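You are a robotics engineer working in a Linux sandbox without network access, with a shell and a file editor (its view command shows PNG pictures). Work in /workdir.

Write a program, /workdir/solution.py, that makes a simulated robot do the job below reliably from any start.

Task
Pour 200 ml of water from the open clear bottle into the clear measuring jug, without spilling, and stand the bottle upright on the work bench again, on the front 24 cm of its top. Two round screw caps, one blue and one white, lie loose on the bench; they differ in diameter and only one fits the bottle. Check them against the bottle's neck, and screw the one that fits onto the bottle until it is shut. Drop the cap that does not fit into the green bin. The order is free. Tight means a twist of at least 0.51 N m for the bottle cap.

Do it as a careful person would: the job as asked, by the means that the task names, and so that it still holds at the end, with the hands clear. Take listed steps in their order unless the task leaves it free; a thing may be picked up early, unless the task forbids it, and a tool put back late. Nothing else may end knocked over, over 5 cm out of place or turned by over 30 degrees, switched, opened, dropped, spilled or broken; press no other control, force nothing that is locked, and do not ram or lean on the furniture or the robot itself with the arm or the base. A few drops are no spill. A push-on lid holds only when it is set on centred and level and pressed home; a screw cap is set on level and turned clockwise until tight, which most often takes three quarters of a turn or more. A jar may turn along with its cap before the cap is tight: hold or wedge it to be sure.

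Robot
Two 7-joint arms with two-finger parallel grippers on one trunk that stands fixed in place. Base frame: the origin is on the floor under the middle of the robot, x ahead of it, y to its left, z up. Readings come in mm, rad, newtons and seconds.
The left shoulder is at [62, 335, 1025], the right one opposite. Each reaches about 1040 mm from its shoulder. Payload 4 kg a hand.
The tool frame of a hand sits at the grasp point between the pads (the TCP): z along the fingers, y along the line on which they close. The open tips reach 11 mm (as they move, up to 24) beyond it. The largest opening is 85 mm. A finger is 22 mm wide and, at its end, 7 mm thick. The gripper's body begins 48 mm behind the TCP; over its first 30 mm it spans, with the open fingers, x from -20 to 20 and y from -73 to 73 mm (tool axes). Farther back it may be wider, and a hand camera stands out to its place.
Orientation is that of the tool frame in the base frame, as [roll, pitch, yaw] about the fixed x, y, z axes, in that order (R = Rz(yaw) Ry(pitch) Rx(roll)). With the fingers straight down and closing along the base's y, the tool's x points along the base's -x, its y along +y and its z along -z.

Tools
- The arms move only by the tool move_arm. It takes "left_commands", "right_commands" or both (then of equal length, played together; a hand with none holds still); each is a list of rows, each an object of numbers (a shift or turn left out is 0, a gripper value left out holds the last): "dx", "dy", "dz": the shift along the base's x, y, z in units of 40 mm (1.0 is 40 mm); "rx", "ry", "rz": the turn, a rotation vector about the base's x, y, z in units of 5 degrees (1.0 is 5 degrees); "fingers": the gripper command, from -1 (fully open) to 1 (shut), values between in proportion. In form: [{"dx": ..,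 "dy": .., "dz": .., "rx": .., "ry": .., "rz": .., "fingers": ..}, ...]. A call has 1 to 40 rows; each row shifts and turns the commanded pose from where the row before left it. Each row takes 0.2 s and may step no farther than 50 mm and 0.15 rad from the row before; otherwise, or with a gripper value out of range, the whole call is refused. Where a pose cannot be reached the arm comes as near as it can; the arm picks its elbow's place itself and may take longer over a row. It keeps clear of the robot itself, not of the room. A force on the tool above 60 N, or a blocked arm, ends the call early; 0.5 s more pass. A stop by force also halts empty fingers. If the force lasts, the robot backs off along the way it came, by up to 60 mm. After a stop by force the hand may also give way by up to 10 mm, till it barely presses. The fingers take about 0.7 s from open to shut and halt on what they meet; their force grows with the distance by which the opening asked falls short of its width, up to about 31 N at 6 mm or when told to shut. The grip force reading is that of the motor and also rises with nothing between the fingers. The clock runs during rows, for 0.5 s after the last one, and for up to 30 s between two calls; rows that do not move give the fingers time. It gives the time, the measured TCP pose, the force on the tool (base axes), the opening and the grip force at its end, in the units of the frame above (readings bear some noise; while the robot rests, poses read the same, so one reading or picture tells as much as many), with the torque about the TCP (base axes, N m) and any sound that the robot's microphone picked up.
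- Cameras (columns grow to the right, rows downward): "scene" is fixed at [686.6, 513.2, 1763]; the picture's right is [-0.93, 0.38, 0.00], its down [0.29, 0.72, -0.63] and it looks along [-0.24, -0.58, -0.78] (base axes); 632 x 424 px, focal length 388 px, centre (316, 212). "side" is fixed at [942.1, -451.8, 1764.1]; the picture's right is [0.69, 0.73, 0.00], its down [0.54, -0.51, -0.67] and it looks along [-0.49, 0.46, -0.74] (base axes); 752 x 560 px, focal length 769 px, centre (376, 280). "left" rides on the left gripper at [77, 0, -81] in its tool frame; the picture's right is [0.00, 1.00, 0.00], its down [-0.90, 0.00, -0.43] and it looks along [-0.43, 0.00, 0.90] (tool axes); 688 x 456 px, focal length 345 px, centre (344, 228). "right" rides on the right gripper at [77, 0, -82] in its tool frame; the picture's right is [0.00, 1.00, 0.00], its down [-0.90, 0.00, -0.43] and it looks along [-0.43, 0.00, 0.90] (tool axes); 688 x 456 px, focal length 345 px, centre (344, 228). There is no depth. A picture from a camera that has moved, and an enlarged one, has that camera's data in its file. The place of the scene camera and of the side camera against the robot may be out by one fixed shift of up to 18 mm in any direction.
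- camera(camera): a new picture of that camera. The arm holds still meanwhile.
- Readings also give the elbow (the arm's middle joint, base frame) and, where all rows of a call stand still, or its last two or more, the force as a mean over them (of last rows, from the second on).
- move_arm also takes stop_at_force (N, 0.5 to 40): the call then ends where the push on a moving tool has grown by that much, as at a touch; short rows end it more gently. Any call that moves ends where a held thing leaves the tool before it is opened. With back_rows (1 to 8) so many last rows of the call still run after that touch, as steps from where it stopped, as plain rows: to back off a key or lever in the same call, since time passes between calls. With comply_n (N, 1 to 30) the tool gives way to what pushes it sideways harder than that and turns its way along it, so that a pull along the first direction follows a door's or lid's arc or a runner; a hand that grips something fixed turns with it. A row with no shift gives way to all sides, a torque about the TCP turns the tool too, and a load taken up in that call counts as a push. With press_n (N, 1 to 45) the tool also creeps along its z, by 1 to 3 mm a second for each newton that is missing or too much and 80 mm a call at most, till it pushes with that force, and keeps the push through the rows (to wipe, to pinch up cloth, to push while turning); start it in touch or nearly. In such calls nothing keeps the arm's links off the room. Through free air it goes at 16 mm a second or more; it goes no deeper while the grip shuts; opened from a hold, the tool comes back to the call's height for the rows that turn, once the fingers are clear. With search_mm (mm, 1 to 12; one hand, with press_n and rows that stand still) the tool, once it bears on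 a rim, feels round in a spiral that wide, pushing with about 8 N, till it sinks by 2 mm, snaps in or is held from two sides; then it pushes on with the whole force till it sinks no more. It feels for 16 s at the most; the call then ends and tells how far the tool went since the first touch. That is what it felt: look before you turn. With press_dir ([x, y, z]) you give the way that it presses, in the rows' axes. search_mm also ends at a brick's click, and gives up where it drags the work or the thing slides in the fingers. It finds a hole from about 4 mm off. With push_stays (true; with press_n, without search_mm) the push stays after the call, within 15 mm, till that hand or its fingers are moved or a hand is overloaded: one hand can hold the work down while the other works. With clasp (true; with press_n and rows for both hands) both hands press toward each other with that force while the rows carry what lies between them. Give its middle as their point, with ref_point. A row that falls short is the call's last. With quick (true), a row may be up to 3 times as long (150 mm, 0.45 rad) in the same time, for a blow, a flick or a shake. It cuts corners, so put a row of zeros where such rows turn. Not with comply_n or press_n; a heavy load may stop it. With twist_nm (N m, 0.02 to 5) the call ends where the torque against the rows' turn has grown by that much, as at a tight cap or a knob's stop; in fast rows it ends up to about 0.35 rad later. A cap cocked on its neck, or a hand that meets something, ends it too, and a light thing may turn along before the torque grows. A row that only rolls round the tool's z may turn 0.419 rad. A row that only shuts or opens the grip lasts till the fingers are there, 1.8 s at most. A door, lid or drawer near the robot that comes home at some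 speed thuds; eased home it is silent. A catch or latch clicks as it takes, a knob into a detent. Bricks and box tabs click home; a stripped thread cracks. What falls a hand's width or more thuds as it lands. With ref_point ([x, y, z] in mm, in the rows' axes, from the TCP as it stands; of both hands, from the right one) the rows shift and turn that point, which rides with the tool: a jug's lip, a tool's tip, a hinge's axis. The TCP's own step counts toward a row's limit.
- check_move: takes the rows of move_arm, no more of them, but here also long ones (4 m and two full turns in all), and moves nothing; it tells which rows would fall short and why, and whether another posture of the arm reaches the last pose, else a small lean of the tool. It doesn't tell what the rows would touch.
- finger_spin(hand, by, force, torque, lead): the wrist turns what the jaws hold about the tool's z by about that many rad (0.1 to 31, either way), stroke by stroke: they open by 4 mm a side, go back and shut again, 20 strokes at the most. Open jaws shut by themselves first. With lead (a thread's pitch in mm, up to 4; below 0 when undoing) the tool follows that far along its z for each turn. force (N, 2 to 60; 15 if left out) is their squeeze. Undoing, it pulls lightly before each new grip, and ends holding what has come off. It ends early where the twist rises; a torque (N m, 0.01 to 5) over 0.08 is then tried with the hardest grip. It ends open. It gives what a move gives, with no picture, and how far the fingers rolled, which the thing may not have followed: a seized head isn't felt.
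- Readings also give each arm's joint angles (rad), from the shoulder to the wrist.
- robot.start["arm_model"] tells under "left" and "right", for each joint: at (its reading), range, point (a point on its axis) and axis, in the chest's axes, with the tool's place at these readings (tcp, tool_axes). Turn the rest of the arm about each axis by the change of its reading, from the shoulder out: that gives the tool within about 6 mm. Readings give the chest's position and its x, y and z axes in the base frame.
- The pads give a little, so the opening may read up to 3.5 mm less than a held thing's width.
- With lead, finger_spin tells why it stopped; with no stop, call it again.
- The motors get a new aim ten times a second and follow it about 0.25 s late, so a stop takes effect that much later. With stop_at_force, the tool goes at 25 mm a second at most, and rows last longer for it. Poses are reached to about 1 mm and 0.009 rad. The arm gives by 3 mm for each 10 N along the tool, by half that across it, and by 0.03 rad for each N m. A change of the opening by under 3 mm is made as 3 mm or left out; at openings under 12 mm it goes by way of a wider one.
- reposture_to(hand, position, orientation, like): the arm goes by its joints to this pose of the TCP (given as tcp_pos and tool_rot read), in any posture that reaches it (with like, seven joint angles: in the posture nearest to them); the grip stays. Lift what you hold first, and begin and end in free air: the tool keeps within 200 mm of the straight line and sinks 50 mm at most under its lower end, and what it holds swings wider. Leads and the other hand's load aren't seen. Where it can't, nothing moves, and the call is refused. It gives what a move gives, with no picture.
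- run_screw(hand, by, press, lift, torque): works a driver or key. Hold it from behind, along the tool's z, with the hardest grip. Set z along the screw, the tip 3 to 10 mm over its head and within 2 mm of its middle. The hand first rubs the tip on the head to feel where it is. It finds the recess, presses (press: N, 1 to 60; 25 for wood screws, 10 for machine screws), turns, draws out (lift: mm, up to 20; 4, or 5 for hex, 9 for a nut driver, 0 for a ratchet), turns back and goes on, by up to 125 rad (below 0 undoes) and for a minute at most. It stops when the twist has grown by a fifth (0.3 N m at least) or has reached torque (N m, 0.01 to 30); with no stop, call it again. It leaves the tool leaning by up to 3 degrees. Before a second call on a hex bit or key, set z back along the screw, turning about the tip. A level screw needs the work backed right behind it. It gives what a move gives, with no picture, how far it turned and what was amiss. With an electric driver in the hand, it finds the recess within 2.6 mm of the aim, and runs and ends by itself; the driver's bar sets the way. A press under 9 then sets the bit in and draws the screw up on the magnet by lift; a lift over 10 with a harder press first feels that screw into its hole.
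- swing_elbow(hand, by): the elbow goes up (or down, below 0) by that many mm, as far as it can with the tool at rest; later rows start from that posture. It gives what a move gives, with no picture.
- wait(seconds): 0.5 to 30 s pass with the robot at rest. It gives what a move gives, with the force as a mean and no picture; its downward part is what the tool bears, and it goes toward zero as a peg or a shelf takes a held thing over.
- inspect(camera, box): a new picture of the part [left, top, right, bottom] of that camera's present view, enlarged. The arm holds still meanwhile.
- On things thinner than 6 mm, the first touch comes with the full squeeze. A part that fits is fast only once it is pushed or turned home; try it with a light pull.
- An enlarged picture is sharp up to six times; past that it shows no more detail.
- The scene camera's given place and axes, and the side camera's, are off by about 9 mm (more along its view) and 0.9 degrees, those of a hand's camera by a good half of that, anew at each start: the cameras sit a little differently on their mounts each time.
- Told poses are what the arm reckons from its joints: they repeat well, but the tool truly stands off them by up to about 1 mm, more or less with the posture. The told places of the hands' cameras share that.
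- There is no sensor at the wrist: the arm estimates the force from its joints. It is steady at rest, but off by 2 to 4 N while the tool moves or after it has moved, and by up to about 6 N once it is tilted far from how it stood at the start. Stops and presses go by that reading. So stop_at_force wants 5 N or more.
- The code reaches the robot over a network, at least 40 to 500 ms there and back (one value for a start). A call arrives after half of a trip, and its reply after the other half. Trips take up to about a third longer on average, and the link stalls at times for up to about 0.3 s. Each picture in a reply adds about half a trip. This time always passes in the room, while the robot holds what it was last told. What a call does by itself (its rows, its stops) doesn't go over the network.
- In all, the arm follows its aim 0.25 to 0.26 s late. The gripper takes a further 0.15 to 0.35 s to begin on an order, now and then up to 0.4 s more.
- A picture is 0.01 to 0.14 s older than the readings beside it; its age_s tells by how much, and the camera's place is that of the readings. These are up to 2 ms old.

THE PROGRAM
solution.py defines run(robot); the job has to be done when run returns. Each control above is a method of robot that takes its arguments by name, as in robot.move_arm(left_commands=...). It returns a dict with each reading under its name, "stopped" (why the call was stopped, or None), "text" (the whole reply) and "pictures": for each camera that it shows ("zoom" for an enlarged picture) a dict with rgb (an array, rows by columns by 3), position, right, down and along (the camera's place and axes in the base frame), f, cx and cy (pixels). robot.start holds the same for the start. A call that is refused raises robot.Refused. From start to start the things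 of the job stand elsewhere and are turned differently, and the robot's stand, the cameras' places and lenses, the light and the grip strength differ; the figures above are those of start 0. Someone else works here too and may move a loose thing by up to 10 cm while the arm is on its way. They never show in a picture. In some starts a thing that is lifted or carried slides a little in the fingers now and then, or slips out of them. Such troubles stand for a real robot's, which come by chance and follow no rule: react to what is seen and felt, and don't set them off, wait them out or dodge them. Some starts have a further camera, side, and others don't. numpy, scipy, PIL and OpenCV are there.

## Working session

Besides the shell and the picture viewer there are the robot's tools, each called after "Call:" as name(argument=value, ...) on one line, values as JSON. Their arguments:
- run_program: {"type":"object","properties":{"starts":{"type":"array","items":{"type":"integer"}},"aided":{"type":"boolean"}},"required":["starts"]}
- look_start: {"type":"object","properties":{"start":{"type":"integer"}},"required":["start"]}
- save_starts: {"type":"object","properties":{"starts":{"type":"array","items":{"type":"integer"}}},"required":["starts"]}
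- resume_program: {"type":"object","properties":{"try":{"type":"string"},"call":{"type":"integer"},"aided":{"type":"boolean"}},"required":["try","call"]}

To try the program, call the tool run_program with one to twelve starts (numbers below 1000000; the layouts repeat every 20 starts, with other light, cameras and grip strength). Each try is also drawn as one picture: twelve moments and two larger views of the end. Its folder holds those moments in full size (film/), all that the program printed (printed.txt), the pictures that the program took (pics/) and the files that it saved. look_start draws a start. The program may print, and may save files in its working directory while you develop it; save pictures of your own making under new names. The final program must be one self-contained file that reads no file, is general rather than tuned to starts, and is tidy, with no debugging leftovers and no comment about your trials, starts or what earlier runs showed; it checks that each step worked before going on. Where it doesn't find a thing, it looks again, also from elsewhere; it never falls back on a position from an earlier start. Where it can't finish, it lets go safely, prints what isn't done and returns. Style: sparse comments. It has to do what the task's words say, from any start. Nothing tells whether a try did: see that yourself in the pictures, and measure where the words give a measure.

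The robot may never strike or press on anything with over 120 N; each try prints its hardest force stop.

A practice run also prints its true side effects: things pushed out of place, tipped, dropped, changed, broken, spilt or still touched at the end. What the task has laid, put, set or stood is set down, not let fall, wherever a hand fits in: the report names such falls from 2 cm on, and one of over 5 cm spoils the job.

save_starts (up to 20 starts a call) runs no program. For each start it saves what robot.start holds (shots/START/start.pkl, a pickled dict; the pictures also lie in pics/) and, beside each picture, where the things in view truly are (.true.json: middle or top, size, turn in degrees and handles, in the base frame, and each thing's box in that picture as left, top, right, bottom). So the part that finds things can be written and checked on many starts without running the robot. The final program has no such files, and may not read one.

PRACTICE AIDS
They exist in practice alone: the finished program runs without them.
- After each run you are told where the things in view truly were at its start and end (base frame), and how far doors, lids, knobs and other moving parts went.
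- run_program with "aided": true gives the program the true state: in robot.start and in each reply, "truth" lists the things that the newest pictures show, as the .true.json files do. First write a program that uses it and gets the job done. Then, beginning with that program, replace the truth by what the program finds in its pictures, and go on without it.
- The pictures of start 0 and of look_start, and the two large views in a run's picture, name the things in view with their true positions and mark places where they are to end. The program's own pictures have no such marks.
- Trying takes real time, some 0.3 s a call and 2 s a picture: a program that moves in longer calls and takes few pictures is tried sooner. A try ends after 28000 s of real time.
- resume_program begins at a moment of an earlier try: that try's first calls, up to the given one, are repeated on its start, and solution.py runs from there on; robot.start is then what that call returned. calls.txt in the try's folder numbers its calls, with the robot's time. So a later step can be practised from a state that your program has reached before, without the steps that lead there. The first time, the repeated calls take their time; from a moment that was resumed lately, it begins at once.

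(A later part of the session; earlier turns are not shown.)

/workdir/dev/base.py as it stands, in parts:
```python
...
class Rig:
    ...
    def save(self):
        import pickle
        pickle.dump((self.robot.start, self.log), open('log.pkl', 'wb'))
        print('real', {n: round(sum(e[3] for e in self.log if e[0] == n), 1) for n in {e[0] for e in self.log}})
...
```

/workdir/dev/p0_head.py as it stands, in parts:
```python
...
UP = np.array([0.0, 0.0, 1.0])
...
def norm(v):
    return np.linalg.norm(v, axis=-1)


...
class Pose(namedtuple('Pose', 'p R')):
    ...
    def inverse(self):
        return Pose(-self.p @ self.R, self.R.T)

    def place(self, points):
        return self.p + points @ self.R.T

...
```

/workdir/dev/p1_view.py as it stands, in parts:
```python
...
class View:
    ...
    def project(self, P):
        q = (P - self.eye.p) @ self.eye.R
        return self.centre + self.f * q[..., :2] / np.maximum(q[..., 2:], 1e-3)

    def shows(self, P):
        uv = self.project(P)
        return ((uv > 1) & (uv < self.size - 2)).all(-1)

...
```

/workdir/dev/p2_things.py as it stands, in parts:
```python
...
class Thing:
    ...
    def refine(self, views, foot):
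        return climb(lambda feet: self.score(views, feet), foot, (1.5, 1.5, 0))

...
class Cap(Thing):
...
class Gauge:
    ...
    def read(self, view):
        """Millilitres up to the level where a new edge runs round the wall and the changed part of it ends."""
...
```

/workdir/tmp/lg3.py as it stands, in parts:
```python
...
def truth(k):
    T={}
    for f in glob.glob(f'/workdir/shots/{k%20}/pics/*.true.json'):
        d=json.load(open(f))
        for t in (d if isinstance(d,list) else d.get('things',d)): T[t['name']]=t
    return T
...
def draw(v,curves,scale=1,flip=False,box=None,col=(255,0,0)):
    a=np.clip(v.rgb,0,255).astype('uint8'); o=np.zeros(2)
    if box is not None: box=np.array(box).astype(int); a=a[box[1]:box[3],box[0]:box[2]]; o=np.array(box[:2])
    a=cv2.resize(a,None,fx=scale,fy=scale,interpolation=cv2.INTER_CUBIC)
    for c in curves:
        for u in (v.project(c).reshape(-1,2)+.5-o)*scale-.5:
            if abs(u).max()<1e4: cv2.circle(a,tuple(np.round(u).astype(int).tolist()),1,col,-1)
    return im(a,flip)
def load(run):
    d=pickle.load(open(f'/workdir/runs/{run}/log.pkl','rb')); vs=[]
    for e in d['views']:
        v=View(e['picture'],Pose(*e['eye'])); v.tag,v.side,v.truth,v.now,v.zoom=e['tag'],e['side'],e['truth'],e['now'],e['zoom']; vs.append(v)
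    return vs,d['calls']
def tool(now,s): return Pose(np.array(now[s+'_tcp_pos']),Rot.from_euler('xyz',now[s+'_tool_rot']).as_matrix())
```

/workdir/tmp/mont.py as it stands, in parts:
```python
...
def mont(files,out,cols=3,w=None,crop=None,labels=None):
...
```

Call:
run_program(starts=[1,4,6,8,9,12,13,14], aided=true)

```text
start 1: the program ran to its end; ended at 385 s after 196 calls; force stops 0; side effects: none; picture: runs/013_start1/film.png
truly, at the start (base frame, mm): water bottle middle [642.0, -76.0, 979.0], turned 180.0 degrees; measuring jug middle [614.0, -323.0, 952.0], turned 165.0 degrees; bench front edge top [550.0, -150.0, 880.0], turned 180.0 degrees; canister cap middle [530.0, -130.0, 888.0], turned 180.0 degrees; passed bin middle [780.0, 150.0, 910.0], turned 180.0 degrees; bottle cap middle [530.0, 70.0, 888.0], turned 180.0 degrees
truly, at the end (base frame, mm): water bottle middle [538.0, 261.0, 979.0], turned 122.0 degrees; measuring jug middle [614.0, -323.0, 952.0], turned 165.0 degrees; bench front edge top [550.0, -150.0, 880.0], turned 180.0 degrees; canister cap middle [797.0, 146.0, 892.0], turned 103.0 degrees; passed bin middle [780.0, 150.0, 910.0], turned 180.0 degrees; bottle cap middle [538.0, 261.0, 1073.0], turned -55.0 degrees; tester power switch middle [747.0, -440.0, 966.0], turned to 0.0 degrees (shut 0.0, open 90.0); green start button middle [745.0, -260.0, 961.0], slid to -0.0 (shut 0.0, open 4.0)
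truly, parts that move: yellow read button slides from 0 (shut) to 4 (open) mm: -0 at the start, -0 to -0 on the way, -0 at the end; green start button slides from 0 (shut) to 4 (open) mm: -0 at the start, -0 to -0 on the way, -0 at the end; tester power switch turns from 0 (shut) to 90 (open) degrees: 0 at the start, 0 to 0 on the way, 0 at the end; tester lid turns from 0 (shut) to 100 (open) degrees: 100 at the start, 100 to 100 on the way, 100 at the end
The collar of the neck is 42 mm wide: the blue cap (41 mm) fits, the white cap (48 mm) does not.
Poured 200 ml.
The job is done.

start 4: the program ran to its end; ended at 399 s after 197 calls; force stops 0; side effects: none; picture: runs/013_start4/film.png
truly, at the start (base frame, mm): water bottle middle [569.0, -88.0, 979.0], turned -80.0 degrees; measuring jug middle [581.0, -302.0, 952.0], turned -74.0 degrees; bench front edge top [500.0, -100.0, 880.0], turned 180.0 degrees; canister cap middle [480.0, -80.0, 888.0], turned 180.0 degrees; passed bin middle [693.0, 186.0, 910.0], turned 176.0 degrees; bottle cap middle [480.0, 120.0, 888.0], turned 180.0 degrees; green start button middle [695.0, -210.0, 961.0], slid to -0.0 (shut 0.0, open 4.0)
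truly, at the end (base frame, mm): water bottle middle [488.0, 303.0, 979.0], turned -99.0 degrees; measuring jug middle [581.0, -302.0, 952.0], turned -74.0 degrees; bench front edge top [500.0, -100.0, 880.0], turned 180.0 degrees; canister cap middle [668.0, 187.0, 892.0], turned 151.0 degrees; passed bin middle [693.0, 186.0, 910.0], turned 176.0 degrees; bottle cap middle [488.0, 303.0, 1074.0], turned -51.0 degrees; tester power switch middle [697.0, -390.0, 966.0], turned to 0.0 degrees (shut 0.0, open 90.0); green start button middle [695.0, -210.0, 961.0], slid to -0.0 (shut 0.0, open 4.0); rework bin middle [730.0, 335.0, 910.0], turned 180.0 degrees; test probes middle [842.0, -297.0, 960.0], slid to -0.0 (shut 0.0, open 3.0)
truly, parts that move: green start button slides from 0 (shut) to 4 (open) mm: -0 at the start, -0 to -0 on the way, -0 at the end; yellow read button slides from 0 (shut) to 4 (open) mm: -0 at the start, -0 to -0 on the way, -0 at the end; tester power switch turns from 0 (shut) to 90 (open) degrees: 0 at the start, 0 to 0 on the way, 0 at the end; tester lid turns from 0 (shut) to 100 (open) degrees: 100 at the start, 100 to 100 on the way, 100 at the end; test probes slides from 0 (shut) to 3 (open) mm: -0 at the start, -0 to -0 on the way, -0 at the end
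The collar of the neck is 42 mm wide: the blue cap (41 mm) fits, the white cap (48 mm) does not.
Poured 200 ml.
The job is done.

start 6: the program ran to its end; ended at 443 s after 254 calls; force stops 0; side effects: none; picture: runs/013_start6/film.png
truly, at the start (base frame, mm): water bottle middle [584.0, -74.0, 979.0], turned 177.0 degrees; measuring jug middle [559.0, -263.0, 952.0], turned 95.0 degrees; bench front edge top [500.0, -100.0, 880.0], turned 180.0 degrees; canister cap middle [480.0, -80.0, 888.0], turned 180.0 degrees; passed bin middle [703.0, 172.0, 910.0], turned 35.0 degrees; bottle cap middle [480.0, 120.0, 888.0], turned 180.0 degrees; green start button middle [695.0, -210.0, 961.0], slid to -0.0 (shut 0.0, open 4.0)
truly, at the end (base frame, mm): water bottle middle [483.0, 303.0, 979.0], turned 118.0 degrees; measuring jug middle [502.0, -244.0, 952.0], turned 96.0 degrees; bench front edge top [500.0, -100.0, 880.0], turned 180.0 degrees; canister cap middle [701.0, 171.0, 892.0], turned 179.0 degrees; passed bin middle [703.0, 172.0, 910.0], turned 35.0 degrees; bottle cap middle [483.0, 303.0, 1073.0], turned -53.0 degrees; tester power switch middle [697.0, -390.0, 966.0], turned to 0.0 degrees (shut 0.0, open 90.0); green start button middle [695.0, -210.0, 961.0], slid to -0.0 (shut 0.0, open 4.0); rework bin middle [730.0, 335.0, 910.0], turned 180.0 degrees; test probes middle [842.0, -297.0, 960.0], slid to -0.0 (shut 0.0, open 3.0)
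truly, parts that move: green start button slides from 0 (shut) to 4 (open) mm: -0 at the start, -0 to -0 on the way, -0 at the end; yellow read button slides from 0 (shut) to 4 (open) mm: -0 at the start, -0 to -0 on the way, -0 at the end; tester power switch turns from 0 (shut) to 90 (open) degrees: 0 at the start, 0 to 0 on the way, 0 at the end; tester lid turns from 0 (shut) to 100 (open) degrees: 100 at the start, 100 to 100 on the way, 100 at the end; test probes slides from 0 (shut) to 3 (open) mm: -0 at the start, -0 to -0 on the way, -0 at the end
The collar of the neck is 41 mm wide: the blue cap (41 mm) fits, the white cap (48 mm) does not.
Trouble: the jug is not seen where it was.
Poured 200 ml.
The job is done.

start 8: the program ran to its end; ended at 377 s after 196 calls; force stops 0; side effects: none; picture: runs/013_start8/film.png
truly, at the start (base frame, mm): water bottle middle [557.0, -32.0, 979.0], turned -93.0 degrees; measuring jug middle [580.0, -299.0, 952.0], turned 61.0 degrees; bench front edge top [500.0, -150.0, 880.0], turned 180.0 degrees; canister cap middle [480.0, -130.0, 888.0], turned 180.0 degrees; passed bin middle [691.0, 106.0, 910.0], turned 79.0 degrees; bottle cap middle [480.0, 70.0, 888.0], turned 180.0 degrees
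truly, at the end (base frame, mm): water bottle middle [485.0, 263.0, 979.0], turned -103.0 degrees; measuring jug middle [580.0, -299.0, 952.0], turned 61.0 degrees; bench front edge top [500.0, -150.0, 880.0], turned 180.0 degrees; canister cap middle [678.0, 110.0, 892.0], turned 179.0 degrees; passed bin middle [691.0, 106.0, 910.0], turned 79.0 degrees; bottle cap middle [485.0, 263.0, 1073.0], turned -52.0 degrees; tester power switch middle [697.0, -440.0, 966.0], turned to 0.0 degrees (shut 0.0, open 90.0); green start button middle [695.0, -260.0, 961.0], slid to -0.0 (shut 0.0, open 4.0)
truly, parts that move: yellow read button slides from 0 (shut) to 4 (open) mm: -0 at the start, -0 to -0 on the way, -0 at the end; green start button slides from 0 (shut) to 4 (open) mm: -0 at the start, -0 to -0 on the way, -0 at the end; tester power switch turns from 0 (shut) to 90 (open) degrees: 0 at the start, 0 to 0 on the way, 0 at the end; tester lid turns from 0 (shut) to 100 (open) degrees: 100 at the start, 100 to 100 on the way, 100 at the end; test probes slides from 0 (shut) to 3 (open) mm: -0 at the start, -0 to -0 on the way, -0 at the end
The collar of the neck is 42 mm wide: the blue cap (41 mm) fits, the white cap (48 mm) does not.
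Poured 200 ml.
The job is done.

start 9: the program ran to its end; ended at 435 s after 197 calls; force stops 0; side effects: none; picture: runs/013_start9/film.png
truly, at the start (base frame, mm): water bottle middle [621.0, -65.0, 979.0], turned 66.0 degrees; measuring jug middle [578.0, -277.0, 952.0], turned 171.0 degrees; bench front edge top [550.0, -100.0, 880.0], turned 180.0 degrees; canister cap middle [530.0, -80.0, 888.0], turned 180.0 degrees; passed bin middle [684.0, 149.0, 910.0], turned -86.0 degrees; bottle cap middle [530.0, 120.0, 888.0], turned 180.0 degrees
truly, at the end (base frame, mm): water bottle middle [537.0, 338.0, 979.0], turned 29.0 degrees; measuring jug middle [578.0, -277.0, 952.0], turned 171.0 degrees; bench front edge top [550.0, -100.0, 880.0], turned 180.0 degrees; canister cap middle [685.0, 148.0, 892.0], turned 171.0 degrees; passed bin middle [684.0, 149.0, 910.0], turned -86.0 degrees; bottle cap middle [537.0, 338.0, 1073.0], turned -49.0 degrees; tester power switch middle [747.0, -390.0, 966.0], turned to 0.0 degrees (shut 0.0, open 90.0); green start button middle [745.0, -210.0, 961.0], slid to -0.0 (shut 0.0, open 4.0)
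truly, parts that move: yellow read button slides from 0 (shut) to 4 (open) mm: -0 at the start, -0 to -0 on the way, -0 at the end; green start button slides from 0 (shut) to 4 (open) mm: -0 at the start, -0 to -0 on the way, -0 at the end; tester power switch turns from 0 (shut) to 90 (open) degrees: 0 at the start, 0 to 0 on the way, 0 at the end; tester lid turns from 0 (shut) to 100 (open) degrees: 100 at the start, 100 to 100 on the way, 100 at the end
The collar of the neck is 42 mm wide: the blue cap (41 mm) fits, the white cap (48 mm) does not.
Poured 200 ml.
The job is done.

start 12: the program ran to its end; ended at 393 s after 197 calls; force stops 0; side effects: none; picture: runs/013_start12/film.png
truly, at the start (base frame, mm): water bottle middle [597.0, 1.0, 979.0], turned 28.0 degrees; measuring jug middle [562.0, -228.0, 952.0], turned 133.0 degrees; bench front edge top [500.0, -50.0, 880.0], turned 180.0 degrees; canister cap middle [480.0, -30.0, 888.0], turned 180.0 degrees; passed bin middle [646.0, 215.0, 910.0], turned -101.0 degrees; bottle cap middle [480.0, 170.0, 888.0], turned 180.0 degrees; green start button middle [695.0, -160.0, 961.0], slid to -0.0 (shut 0.0, open 4.0)
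truly, at the end (base frame, mm): water bottle middle [487.0, 377.0, 979.0], turned -36.0 degrees; measuring jug middle [562.0, -228.0, 952.0], turned 133.0 degrees; bench front edge top [500.0, -50.0, 880.0], turned 180.0 degrees; canister cap middle [646.0, 215.0, 892.0], turned 174.0 degrees; passed bin middle [646.0, 215.0, 910.0], turned -101.0 degrees; bottle cap middle [487.0, 377.0, 1073.0], turned -54.0 degrees; tester power switch middle [697.0, -340.0, 966.0], turned to 0.0 degrees (shut 0.0, open 90.0); green start button middle [695.0, -160.0, 961.0], slid to -0.0 (shut 0.0, open 4.0); rework bin middle [730.0, 385.0, 910.0], turned 180.0 degrees
truly, parts that move: green start button slides from 0 (shut) to 4 (open) mm: -0 at the start, -0 to -0 on the way, -0 at the end; yellow read button slides from 0 (shut) to 4 (open) mm: -0 at the start, -0 to -0 on the way, -0 at the end; tester power switch turns from 0 (shut) to 90 (open) degrees: 0 at the start, 0 to 0 on the way, 0 at the end; tester lid turns from 0 (shut) to 100 (open) degrees: 100 at the start, 100 to 100 on the way, 100 at the end; test probes slides from 0 (shut) to 3 (open) mm: -0 at the start, -0 to -0 on the way, -0 at the end
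The collar of the neck is 42 mm wide: the blue cap (41 mm) fits, the white cap (48 mm) does not.
Poured 200 ml.
The job is done.

start 13: the program ran to its end; ended at 501 s after 267 calls; force stops 0; side effects: none; picture: runs/013_start13/film.png
truly, at the start (base frame, mm): water bottle middle [536.0, 73.0, 979.0], turned -93.0 degrees; measuring jug middle [518.0, -191.0, 952.0], turned 25.0 degrees; bench front edge top [450.0, -50.0, 880.0], turned 180.0 degrees; canister cap middle [430.0, -30.0, 888.0], turned 180.0 degrees; passed bin middle [680.0, 250.0, 910.0], turned 180.0 degrees; bottle cap middle [430.0, 170.0, 888.0], turned 180.0 degrees; green start button middle [645.0, -160.0, 961.0], slid to -0.0 (shut 0.0, open 4.0); tester power switch middle [647.0, -340.0, 966.0], turned to 0.0 degrees (shut 0.0, open 90.0)
truly, at the end (base frame, mm): water bottle middle [438.0, 340.0, 979.0], turned -101.0 degrees; measuring jug middle [518.0, -191.0, 952.0], turned 25.0 degrees; bench front edge top [450.0, -50.0, 880.0], turned 180.0 degrees; canister cap middle [681.0, 250.0, 892.0], turned 127.0 degrees; passed bin middle [680.0, 250.0, 910.0], turned 180.0 degrees; bottle cap middle [438.0, 340.0, 1073.0], turned -48.0 degrees; tester power switch middle [647.0, -340.0, 966.0], turned to 0.0 degrees (shut 0.0, open 90.0); green start button middle [645.0, -160.0, 961.0], slid to -0.0 (shut 0.0, open 4.0); rework bin middle [680.0, 385.0, 910.0], turned 180.0 degrees; test probes middle [792.0, -247.0, 960.0], slid to -0.0 (shut 0.0, open 3.0); circuit board middle [667.0, -599.0, 918.0], turned 179.0 degrees
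truly, parts that move: green start button slides from 0 (shut) to 4 (open) mm: -0 at the start, -0 to -0 on the way, -0 at the end; tester power switch turns from 0 (shut) to 90 (open) degrees: 0 at the start, 0 to 0 on the way, 0 at the end; yellow read button slides from 0 (shut) to 4 (open) mm: -0 at the start, -0 to -0 on the way, -0 at the end; tester lid turns from 0 (shut) to 100 (open) degrees: 100 at the start, 100 to 100 on the way, 100 at the end; test probes slides from 0 (shut) to 3 (open) mm: -0 at the start, -0 to -0 on the way, -0 at the end
The collar of the neck is 42 mm wide: the blue cap (41 mm) fits, the white cap (48 mm) does not.
Trouble: the left hand has no clear way.
Poured 200 ml.
The job is done.

start 14: the program ran to its end; ended at 1159 s after 841 calls; force stops 0; side effects: none; picture: runs/013_start14/film.png
truly, at the start (base frame, mm): water bottle middle [584.0, -20.0, 979.0], turned 95.0 degrees; measuring jug middle [559.0, -324.0, 952.0], turned 123.0 degrees; bench front edge top [500.0, -100.0, 880.0], turned 180.0 degrees; canister cap middle [480.0, -80.0, 888.0], turned 180.0 degrees; passed bin middle [667.0, 168.0, 910.0], turned 47.0 degrees; bottle cap middle [480.0, 120.0, 888.0], turned 180.0 degrees
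truly, at the end (base frame, mm): water bottle middle [487.0, 300.0, 979.0], turned 88.0 degrees; measuring jug middle [559.0, -324.0, 952.0], turned 123.0 degrees; bench front edge top [500.0, -100.0, 880.0], turned 180.0 degrees; canister cap middle [459.0, -81.0, 888.0], turned 125.0 degrees; passed bin middle [667.0, 168.0, 910.0], turned 47.0 degrees; bottle cap middle [487.0, 300.0, 1073.0], turned -53.0 degrees; tester power switch middle [697.0, -390.0, 966.0], turned to 0.0 degrees (shut 0.0, open 90.0); green start button middle [695.0, -210.0, 961.0], slid to -0.0 (shut 0.0, open 4.0); rework bin middle [730.0, 335.0, 910.0], turned 180.0 degrees
truly, parts that move: yellow read button slides from 0 (shut) to 4 (open) mm: -0 at the start, -0 to -0 on the way, -0 at the end; green start button slides from 0 (shut) to 4 (open) mm: -0 at the start, -0 to -0 on the way, -0 at the end; tester power switch turns from 0 (shut) to 90 (open) degrees: 0 at the start, 0 to 0 on the way, 0 at the end; tester lid turns from 0 (shut) to 100 (open) degrees: 100 at the start, 100 to 100 on the way, 100 at the end; test probes slides from 0 (shut) to 3 (open) mm: -0 at the start, -0 to -0 on the way, -0 at the end
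The collar of the neck is 42 mm wide: the blue cap (41 mm) fits, the white cap (48 mm) does not.
Poured 200 ml.
Trouble: the white cap has slipped out of the hand.
Trouble: the white cap is not found.
Trouble: the white cap is not found.
Trouble: the white cap is not found.
Trouble: the white cap is not found.
Not done: putting the other cap into the bin.
```

```bash
cd /workdir && for k in 1 4 6 8 9 12 13 14; do echo "== $k"; grep -E "neck|seat|felt|spin|TROUBLE|MISSED|touch|stopped|in bin|surveyed|real|refused" runs/013_start$k/notes.txt | cut -c1-330; done
```

```text
== 1
160.3 #87 touch [537.7 260.1 879.7]
257.8 #141 neck [537.1 260.8 879.9] [ 0.4 -0.1 25.4]
264.0 #143 seat True [  0.3   0.6 188.9]
266.6 #146 cap on neck 0.9 [-0.2  0.2  0. ] [  0.1   0.7 204.8] [-0.8 -0.6  0. ] tcp [ -0.1   0.2 214.3]
299.1 #148 spin the twist at the wrist rose to the torque asked for 4.59 4 [  0.5  -1.  210.6] 61.6
311.9 #149 spin the twist at the wrist rose to the torque asked for 0.02 2 [  0.4  -0.9 211.4] 61.2
313.1 #151 cap on neck 0.69 [2.1 0.  0. ] [  0.8  -0.5 202.2] [-0.8 -0.4  0. ] tcp [  0.4  -0.9 211.4]
379.7 #194 in bin 0.97 [16.4 -2.6  0. ]
384.9 #196 real 880 cpu 35 MB 194 {'camera': 69, 'finger_spin': 113, 'move_arm': 429, 'inspect': 5, 'reposture_to': 50, 'wait': 100, 'check_move': 46}
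== 4
158.5 #87 touch [489.2 300.  879.7]
257.0 #141 neck [487.6 302.5 879.9] [ 1.  -0.1 25.1]
262.4 #143 seat True [  0.2   0.3 198.9]
280.4 #144 felt [  0.5   0.5 189.5] None ol's z of: [3.665, -3.142]
the left tool went since the first touch: [-0.1, 0.2, 0.0]
283.2 #147 cap on neck 0.91 [-0.2 -0.2  0. ] [  0.9   0.8 205.8] [-0.4 -1.4  0. ] tcp [ -0.3  -0.1 214.7]
315.2 #149 spin the twist at the wrist rose to the torque asked for 4.43 4 [  0.   -0.4 207. ] 61.2
327.8 #150 spin the twist at the wrist rose to the torque asked for 0.02 2 [  0.6  -0.2 207.5] 61.2
329.0 #152 cap on neck 0.67 [ 1.9 -0.6  0. ] [  0.9  -0.4 202.5] [-0.4 -0.3  0. ] tcp [  0.6  -0.2 207.6]
395.4 #195 in bin 0.96 [-25.1   2.4   0. ]
399.1 #197 real 897 cpu 36 MB 191 {'finger_spin': 109, 'inspect': 5, 'wait': 89, 'move_arm': 468, 'camera': 72, 'check_move': 41, 'reposture_to': 45}
== 6
72.8 #47 MISSED attempt/pour/face_jug/approach jug 1.0 -0.01 err [ 57.8 -17.6] view 11
72.8 #47 TROUBLE pour the jug is not seen where it was
121.0 #97 surveyed [] [array([584.5, -74.6, 878.6]), array([ 502.9, -259.5,  878.6]), array([702.5, 171.9, 878.6]), array([479.4, 119.8, 878.6]), array([479.1, -81. , 878.6])]
231.7 #144 touch [485.4 299.4 878.6]
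320.9 #198 neck [481.8 303.1 878.6] [ 1.4 -0.9 23.9]
325.9 #200 seat True [  0.8  -0.  199.7]
331.6 #201 felt [  1.3   2.4 190.5] stopped in row 3 (left hand): it sank and bears again, or is held from two sides; the commanded pose is now the measured one .1, 1024.7]
stopped in row 3 (left hand): it sank and bears again, or is held from two sides; the commanded pose is now the measured one
333.8 #204 cap on neck 0.89 [0.  0.4 0. ] [  1.    1.5 205.8] [-1.1 -0.6  0. ] tcp [  0.7   0.9 214.3]
365.6 #206 spin the twist at the wrist rose to the torque asked for 4.43 4 [  0.7  -0.3 210.2] 61.6
378.3 #207 spin the twist at the wrist rose to the torque asked for 0.02 2 [  1.2  -0.1 210.7] 61.6
379.4 #209 cap on neck 0.72 [ 0.9 -0.6  0. ] [  0.3  -0.3 203.1] [-1.1 -0.5  0. ] tcp [  1.2  -0.  210.7]
439.4 #252 in bin 0.93 [-1.2  0.9  0. ]
442.6 #254 real 916 cpu 59 MB 203 {'move_arm': 432, 'finger_spin': 90, 'reposture_to': 52, 'wait': 102, 'check_move': 67, 'inspect': 2, 'camera': 83}
== 8
160.3 #87 touch [487.4 260.  880. ]
254.8 #141 neck [485.9 262.5 879.8] [ 1.1 -0.1 25.2]
260.8 #143 seat True [ -0.1   0.4 189. ]
263.1 #146 cap on neck 0.93 [-0.9  0.   0. ] [ -0.3   0.4 204.5] [-1.  -0.5  0. ] tcp [ -1.7  -0.9 214.1]
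295.2 #148 spin the twist at the wrist rose to the torque asked for 4.43 4 [  1.3  -0.2 211.1] 61.2
308.1 #149 spin the twist at the wrist rose to the torque asked for 0.02 2 [  1.9  -0.4 211.3] 61.2
309.2 #151 cap on neck 0.73 [1.3 0.2 0. ] [  0.1   0.1 202. ] [-0.6 -0.5  0. ] tcp [  1.9  -0.4 211.3]
373.2 #194 in bin 0.97 [-12.9   4.9   0. ]
376.5 #196 real 822 cpu 35 MB 194 {'camera': 69, 'inspect': 3, 'finger_spin': 113, 'reposture_to': 46, 'move_arm': 398, 'wait': 85, 'check_move': 42}
== 9
178.7 #87 touch [537.7 339.2 899. ]
290.3 #141 neck [536.4 339.7 880.2] [ 1.3  0.3 23. ]
296.5 #143 seat True [  0.2  -0.  199.9]
305.1 #144 felt [  1.7   0.2 189.6] stopped in row 3 (left hand): it sank and bears again, or is held from two sides; the commanded pose is now the measured one .1, 1024.8]
stopped in row 3 (left hand): it sank and bears again, or is held from two sides; the commanded pose is now the measured one
308.0 #147 cap on neck 0.86 [ 0.6 -0.4  0. ] [  0.7  -0.  204.4] [-0.7 -0.9  0. ] tcp [  0.5  -0.8 212.6]
340.7 #149 spin the twist at the wrist rose to the torque asked for 4.59 4 [  1.   -1.  211.5] 61.6
353.5 #150 spin the twist at the wrist rose to the torque asked for 0.04 2 [  0.5  -0.8 211.9] 61.6
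354.8 #152 cap on neck 0.66 [ 1.9 -1.1  0. ] [  0.6  -1.  201.7] [-0.8 -0.4  0. ] tcp [  0.5  -0.8 212. ]
430.8 #195 in bin 0.97 [-0.2  0.   0. ]
435.1 #197 real 929 cpu 34 MB 189 {'reposture_to': 64, 'inspect': 4, 'camera': 91, 'wait': 102, 'check_move': 59, 'finger_spin': 96, 'move_arm': 460}
== 12
165.3 #87 touch [487.8 379.5 883. ]
262.3 #141 neck [486.7 378.2 879.9] [ 0.6  0.3 25.1]
267.9 #143 seat True [  0.5   0.3 198.3]
271.9 #144 felt [  1.6   0.7 189.3] stopped in row 3 (left hand): it sank and bears again, or is held from two sides; the commanded pose is now the measured one .0, 1024.8]
stopped in row 3 (left hand): it sank and bears again, or is held from two sides; the commanded pose is now the measured one
274.5 #147 cap on neck 0.88 [0.4 0.  0. ] [  0.9   0.7 204.9] [-0.8 -0.8  0. ] tcp [  1.1   0.4 214.4]
306.9 #149 spin the twist at the wrist rose to the torque asked for 4.43 4 [  0.7  -0.9 210. ] 61.2
320.1 #150 spin the twist at the wrist rose to the torque asked for 0.02 2 [  1.1  -0.5 210.6] 61.2
321.3 #152 cap on neck 0.77 [ 1.5 -0.9  0. ] [  0.3  -1.2 202. ] [-1.  -0.2  0. ] tcp [  1.1  -0.5 210.6]
389.3 #195 in bin 0.96 [-1.4  0.4  0. ]
392.4 #197 real 835 cpu 35 MB 189 {'inspect': 2, 'check_move': 49, 'move_arm': 399, 'wait': 91, 'camera': 69, 'finger_spin': 106, 'reposture_to': 57}
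== 13
94.4 #56 TROUBLE pour the left hand has no clear way
161.2 #110 surveyed [] [array([535.9,  72.9, 880. ]), array([ 504.6, -197.1,  880. ]), array([680.1, 249.1, 880. ]), array([429.9, 170.1, 880. ]), array([429.6, -29.6, 880. ])]
266.8 #157 touch [438.4 339.6 879.8]
361.2 #211 neck [437.3 339.7 880. ] [ 1.  -0.  24.8]
366.4 #213 seat True [  0.4   0.3 198.5]
384.4 #214 felt [  0.3   1.2 189.4] None ol's z of: [3.665, -3.316]
the left tool went since the first touch: [-0.1, 0.6, 0.0]
387.2 #217 cap on neck 0.92 [0.  0.4 0. ] [  0.8   1.  204.9] [-0.7 -1.   0. ] tcp [ -0.1   0.1 214.2]
418.7 #219 spin the twist at the wrist rose to the torque asked for 4.43 4 [ -0.3  -0.7 208.2] 61.5
431.6 #220 spin the twist at the wrist rose to the torque asked for 0.02 2 [  0.   -0.5 208.6] 61.5
432.6 #222 cap on neck 0.62 [ 1.7 -0.2  0. ] [ -0.3  -0.6 201.3] [-0.7  0.5  0. ] tcp [  0.1  -0.5 208.5]
497.2 #265 in bin 0.97 [0.2 1.6 0. ]
501.3 #267 real 1068 cpu 53 MB 198 {'reposture_to': 90, 'inspect': 2, 'move_arm': 540, 'wait': 103, 'camera': 77, 'finger_spin': 102, 'check_move': 71}
== 14
152.2 #87 touch [487.5 299.1 884.4]
245.4 #141 neck [485.6 300.3 879.1] [ 0.1  0.6 19.2]
250.8 #143 seat True [  0.1   0.1 199. ]
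254.8 #144 felt [  1.8   0.3 189.5] stopped in row 3 (left hand): it sank and bears again, or is held from two sides; the commanded pose is now the measured one .1, 1024.9]
stopped in row 3 (left hand): it sank and bears again, or is held from two sides; the commanded pose is now the measured one
257.0 #147 cap on neck 0.91 [0.  0.2 0. ] [  0.8   0.8 205.1] [-0.8 -0.5  0. ] tcp [  1.3   0.5 208.7]
288.9 #149 spin the twist at the wrist rose to the torque asked for 4.43 4 [  0.5  -0.5 211.1] 61.0
302.0 #150 spin the twist at the wrist rose to the torque asked for 0.04 2 [  0.7  -0.6 211.4] 61.4
303.1 #152 cap on neck 0.7 [ 1.3 -0.9  0. ] [  0.1  -1.  202.5] [-0.5 -0.4  0. ] tcp [  0.7  -0.6 211.5]
340.6 #176 stopped attempt/bin_spare_cap/take_cap stopped in row 11 (left hand): the held thing left the tool; the commanded pose is now the measured one
340.6 #176 TROUBLE bin_spare_cap the white cap has slipped out of the hand
515.2 #313 surveyed ['white cap'] [array([487.7, 299.4, 879.1]), array([ 567.2, -336.4,  879.1]), array([668.4, 167.1, 879.1]), None, None]
515.2 #313 TROUBLE bin_spare_cap the white cap is not found
676.8 #445 surveyed ['white cap'] [array([487.3, 300. , 879.1]), array([ 567.2, -336.4,  879.1]), array([668.1, 167.3, 879.1]), None, None]
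676.8 #445 TROUBLE bin_spare_cap the white cap is not found
837.3 #577 surveyed ['white cap'] [array([487.5, 299.6, 879.1]), array([ 567. , -336.6,  879.1]), array([667.2, 165.9, 879.1]), None, None]
837.3 #577 TROUBLE bin_spare_cap the white cap is not found
995.7 #709 surveyed ['white cap'] [array([486.9, 300. , 879.1]), array([ 567. , -336.6,  879.1]), array([667. , 166.4, 879.1]), None, None]
995.7 #709 TROUBLE bin_spare_cap the white cap is not found
1159.0 #841 surveyed ['white cap'] [array([487.5, 300.4, 879.1]), array([ 567.2, -336.4,  879.1]), array([666.9, 166.2, 879.1]), None, None]
1159.0 #841 real 2437 cpu 173 MB 482 {'move_arm': 1211, 'wait': 494, 'inspect': 3, 'camera': 257, 'check_move': 105, 'finger_spin': 111, 'reposture_to': 60}
```

```bash
cd /workdir && cat > tmp/r4.py <<'E'
exec(open('tmp/lg3.py').read())
vs,calls=load('013_start14')
for i in range(166,180):
    c=calls[i]; r=c[4]; print(i,c[0],c[2][8:],r.get('time_s'),r.get('left_tcp_pos'),r.get('left_grip_width'),r.get('stopped'),[l for l in r['text'].split('\n') if 'sound' in l or 'hear' in l or 'thud' in l])
sv=[v for v in vs if 'recover' in v.tag][:10]
print(sv[-1].truth['canister cap'])
foot=np.r_[sv[-1].truth['canister cap']['centre'][:2],880.]
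cap=Cap('white'); cap.radii=(23.7,)
ims=[]
for v in sv:
    if v.shows(foot+Cap.MARKS).all():
        print(v.side,cap.refine([v],foot))
        u=v.project(foot+8*UP); b=np.r_[u-45,u+45].clip(0,None)
        ims.append(draw(v,[],4,box=b))
mont(ims,4).save('tmp/m1.png') if hasattr(mont(ims,4),'save') else None
E
cat tmp/mont.py; python3 tmp/r4.py
```

```text
import sys
from PIL import Image, ImageDraw
def mont(files,out,cols=3,w=None,crop=None,labels=None):
    ims=[Image.open(f).convert('RGB') if isinstance(f,str) else f for f in files]
    if crop: ims=[i.crop(crop) for i in ims]
    if w: ims=[i.resize((w,int(i.height*w/i.width)),Image.LANCZOS) for i in ims]
    W=max(i.width for i in ims);H=max(i.height for i in ims)
    rows=(len(ims)+cols-1)//cols
    M=Image.new('RGB',(W*cols,H*rows))
    d=ImageDraw.Draw(M)
    for k,i in enumerate(ims):
        M.paste(i,((k%cols)*W,(k//cols)*H))
        t=labels[k] if labels else (files[k][-30:] if isinstance(files[k],str) else str(k))
        d.text(((k%cols)*W+3,(k//cols)*H+3),t,fill=(255,0,0))
    M.save(out)
if __name__=='__main__':
    mont(sys.argv[4:],sys.argv[1],int(sys.argv[2]),int(sys.argv[3]) or None)
166 camera bin_spare_cap/take_cap/approach None None None None []
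167 move_arm bin_spare_cap/take_cap/approach 328.4 [479.6, -79.6, 994.6] 85.1 None []
168 wait bin_spare_cap/take_cap/approach 329.4 [479.7, -79.6, 995.4] 85.1 None []
169 camera bin_spare_cap/take_cap/approach None None None None []
170 move_arm bin_spare_cap/take_cap/approach 332.0 [479.0, -80.5, 948.7] 85.1 None []
171 wait bin_spare_cap/take_cap/approach 333.1 [479.1, -80.4, 949.4] 85.1 None []
172 camera bin_spare_cap/take_cap/approach None None None None []
173 move_arm bin_spare_cap/take_cap/approach 335.6 [479.6, -80.1, 904.8] 85.1 None []
174 move_arm bin_spare_cap/take_cap 337.9 [479.4, -80.5, 904.7] 47.7 None []
175 move_arm bin_spare_cap/take_cap 340.6 [468.2, -68.1, 1127.3] 34.0 stopped in row 11 (left hand): the held thing left the tool; the commanded pose is now the measured one ['heard: thud']
176 move_arm recover/clear_hands 341.4 [468.2, -68.1, 1127.4] 0.0 None []
177 move_arm recover/clear_hands 342.9 [468.2, -68.2, 1127.2] 62.2 None []
178 move_arm recover/clear_hands/withdraw 343.9 [468.2, -68.1, 1127.2] 62.2 None []
179 check_move recover/clear_hands/withdraw None None None None []
{'name': 'canister cap', 'centre': [459.0, -81.0, 888.0], 'size': [48.0, 48.0, 16.0], 'yaw': 125.0, 'tilt': 180, 'foot_top_z': [880.0, 896.0]}
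left (array([459.3, -78.9, 880. ]), np.float64(0.020883234769535824))
left (array([462.36, -76.14, 880.  ]), np.float64(0.5402382361637788))
left (array([451.98, -88.02, 880.  ]), np.float64(0.0))
left (array([451.98, -88.02, 880.  ]), np.float64(0.0))
right (array([451.98, -88.02, 880.  ]), np.float64(0.0))
right (array([460.5 , -82.62, 880.  ]), np.float64(0.8378212278490766))
right (array([466.02, -85.98, 880.  ]), np.float64(0.5415558644600647))
right (array([451.98, -88.02, 880.  ]), np.float64(0.0))
right (array([451.98, -88.02, 880.  ]), np.float64(0.0))Traceback (most recent call last):
    format = EXTENSION[ext]
             ~~~~~~~~~^^^^^
KeyError: ''

The above exception was the direct cause of the following exception:

Traceback (most recent call last):
  File "/workdir/tmp/r4.py", line 15, in <module>
    mont(ims,4).save('tmp/m1.png') if hasattr(mont(ims,4),'save') else None
                                              ~~~~^^^^^^^
  File "/workdir/tmp/mont.py", line 15, in mont
    M.save(out)
    ~~~~~~^^^^^
ValueError: unknown file extension: 
```

```bash
cd /workdir && sed -i '$d' tmp/r4.py && echo "mont(ims,'tmp/m1.png',3)" >> tmp/r4.py && python3 tmp/r4.py >/dev/null
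```

```text
(no output)
```

View /workdir/tmp/m1.png

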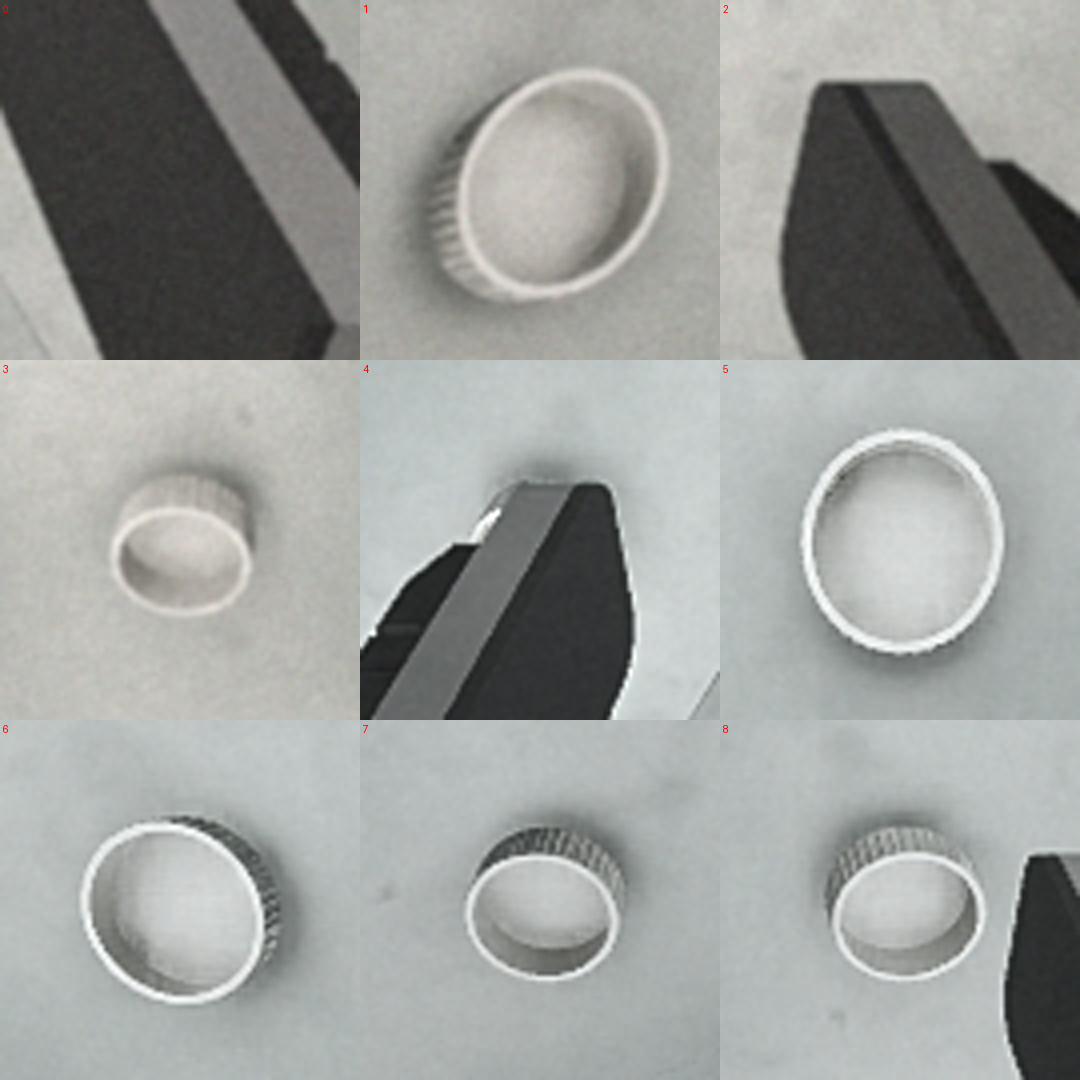

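```bash
cd /workdir && cat > tmp/r5.py <<'E'
exec(open('tmp/lg3.py').read())
for run in ['013_start14','013_start9','013_start12','011_start2']:
    vs,calls=load(run)
    print(run)
    now={}
    last=None
    for i,c in enumerate(calls):
        r=c[4]; now.update(r)
        w=now.get('left_grip_width',85)
        name='water bottle' if 66<w<74 else 'bottle cap' if 39<w<43 else 'canister cap' if 45<w<49 else None
        for t in r.get('truth',[]):
            if t['name']==name:
                q=tool(now,'left').inverse.place(np.array(t['centre']))
                if last is None or norm(q-last)>1.6:
                    print('  ',i,now['time_s'],c[2].split('/')[-1],name,q.round(0),'tilt',t['tilt'],'tcp z',now['left_tcp_pos'][2], 'up in tool',tool(now,'left').R[2].round(1)); last=q
E
python3 tmp/r5.py; python3 - <<'E'
exec(open('/workdir/tmp/lg3.py').read())
vs,calls=load('013_start13')
for i in range(44,58):
    c=calls[i]; r=c[4]; print(i,c[0],c[1],c[2][8:],r.get('time_s'),r.get(c[1]+'_tcp_pos'),r['text'][:100] if c[0]=='check_move' else '')
E
grep survey runs/013_start13/notes.txt
```

```text
013_start14
   66 113.9 take_bottle water bottle [-6. -1. -2.] tilt 0 tcp z 984.8 up in tool [ 1.   0.  -0.2]
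   84 142.5 set_down water bottle [-10.  -1.  -2.] tilt 2 tcp z 1163.8 up in tool [ 1.   0.  -0.2]
   120 214.6 take_cap bottle cap [ 0. -1. 17.] tilt 0 tcp z 904.9 up in tool [ 0. -0. -1.]
   123 219.1 approach bottle cap [ 0. -0. 11.] tilt 0 tcp z 1177.4 up in tool [-0. -0. -1.]
   174 337.9 take_cap canister cap [ 1.  0. 17.] tilt 0 tcp z 904.7 up in tool [ 0. -0. -1.]
013_start9
   66 135.4 take_bottle water bottle [-8.  0.  0.] tilt 0 tcp z 986.5 up in tool [ 1.   0.  -0.2]
   67 136.8 take_bottle water bottle [-25.  -0.   4.] tilt 1 tcp z 1004.1 up in tool [ 1.  -0.  -0.2]
   85 175.4 set_down water bottle [-26.   0.   3.] tilt 1 tcp z 1031.2 up in tool [ 1.   0.  -0.2]
   120 253.0 take_cap bottle cap [-0. -0. 18.] tilt 0 tcp z 905.8 up in tool [ 0. -0. -1.]
   124 260.0 approach bottle cap [-0.  0. 16.] tilt 3 tcp z 1179.2 up in tool [ 0.  0. -1.]
   174 397.0 take_cap canister cap [ 1.  0. 18.] tilt 0 tcp z 905.8 up in tool [-0. -0. -1.]
013_start12
   66 124.4 take_bottle water bottle [-7. -1. -0.] tilt 0 tcp z 985.9 up in tool [ 0.9  0.  -0.3]
   84 155.0 set_down water bottle [-10.   0.   1.] tilt 1 tcp z 1164.7 up in tool [ 0.9  0.  -0.3]
   120 227.9 take_cap bottle cap [-0.  0. 18.] tilt 0 tcp z 905.6 up in tool [ 0. -0. -1.]
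011_start2
   66 115.7 take_bottle water bottle [-7. -0. -2.] tilt 0 tcp z 985.4 up in tool [ 1.   0.  -0.2]
   97 143.5 run_water water bottle [-9. -1. -6.] tilt 86 tcp z 1076.0 up in tool [ 0.1 -1.  -0. ]
   103 147.0 run_water water bottle [-10.   0.  -7.] tilt 90 tcp z 1083.1 up in tool [-0. -1.  0.]
   125 171.3 set_down water bottle [-16.  -0.  -7.] tilt 3 tcp z 1148.7 up in tool [ 1.   0.  -0.2]
   126 177.6 set_down water bottle [-22.  -0.  -7.] tilt 3 tcp z 1009.4 up in tool [ 1.   0.  -0.2]
   161 242.7 take_cap bottle cap [-0.  0. 17.] tilt 0 tcp z 905.4 up in tool [ 0. -0. -1.]
44 move_arm right pour/face_jug/approach 73.9 [406.5, -308.2, 1051.2] 
45 wait right pour/face_jug/approach 75.0 [406.5, -308.1, 1051.5] 
46 camera right pour/face_jug/approach None None 
47 move_arm right pour/face_jug/approach 78.8 [404.7, -309.4, 976.2] 
48 check_move left pour/take_bottle None None every row is in reach
49 move_arm left pour/take_bottle 79.7 [410.0, 400.3, 1199.6] 
50 reposture_to left pour/take_bottle 91.6 [470.1, 349.7, 1200.3] 
51 move_arm left pour/take_bottle 92.4 [470.0, 350.5, 1199.2] 
52 check_move left pour/take_bottle/approach/plan None None every row is in reach
53 move_arm left pour/take_bottle/approach/plan 93.5 [469.6, 350.2, 1200.1] 
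54 check_move left pour/take_bottle/approach/plan None None every row is in reach
55 move_arm left pour/take_bottle/approach/plan 94.4 [469.9, 350.0, 1199.9] 
56 move_arm right recover/clear_hands 95.2 [405.0, -309.5, 976.5] 
57 move_arm right recover/clear_hands/withdraw 97.2 [404.8, -309.9, 1126.5] 
36.8 #40 survey 880.03 327.0 bottle [ 0.3 -0.1] jug [ 0.  -0.2] green bin [-1.1 -0.6] blue cap [ 0.1 -0.1] white cap [-0.1  0.2] 26 180.0 [20.6, 23.9]
161.2 #110 surveyed [] [array([535.9,  72.9, 880. ]), array([ 504.6, -197.1,  880. ]), array([680.1, 249.1, 880. ]), array([429.9, 170.1, 880. ]), array([429.6, -29.6, 880. ])]
```

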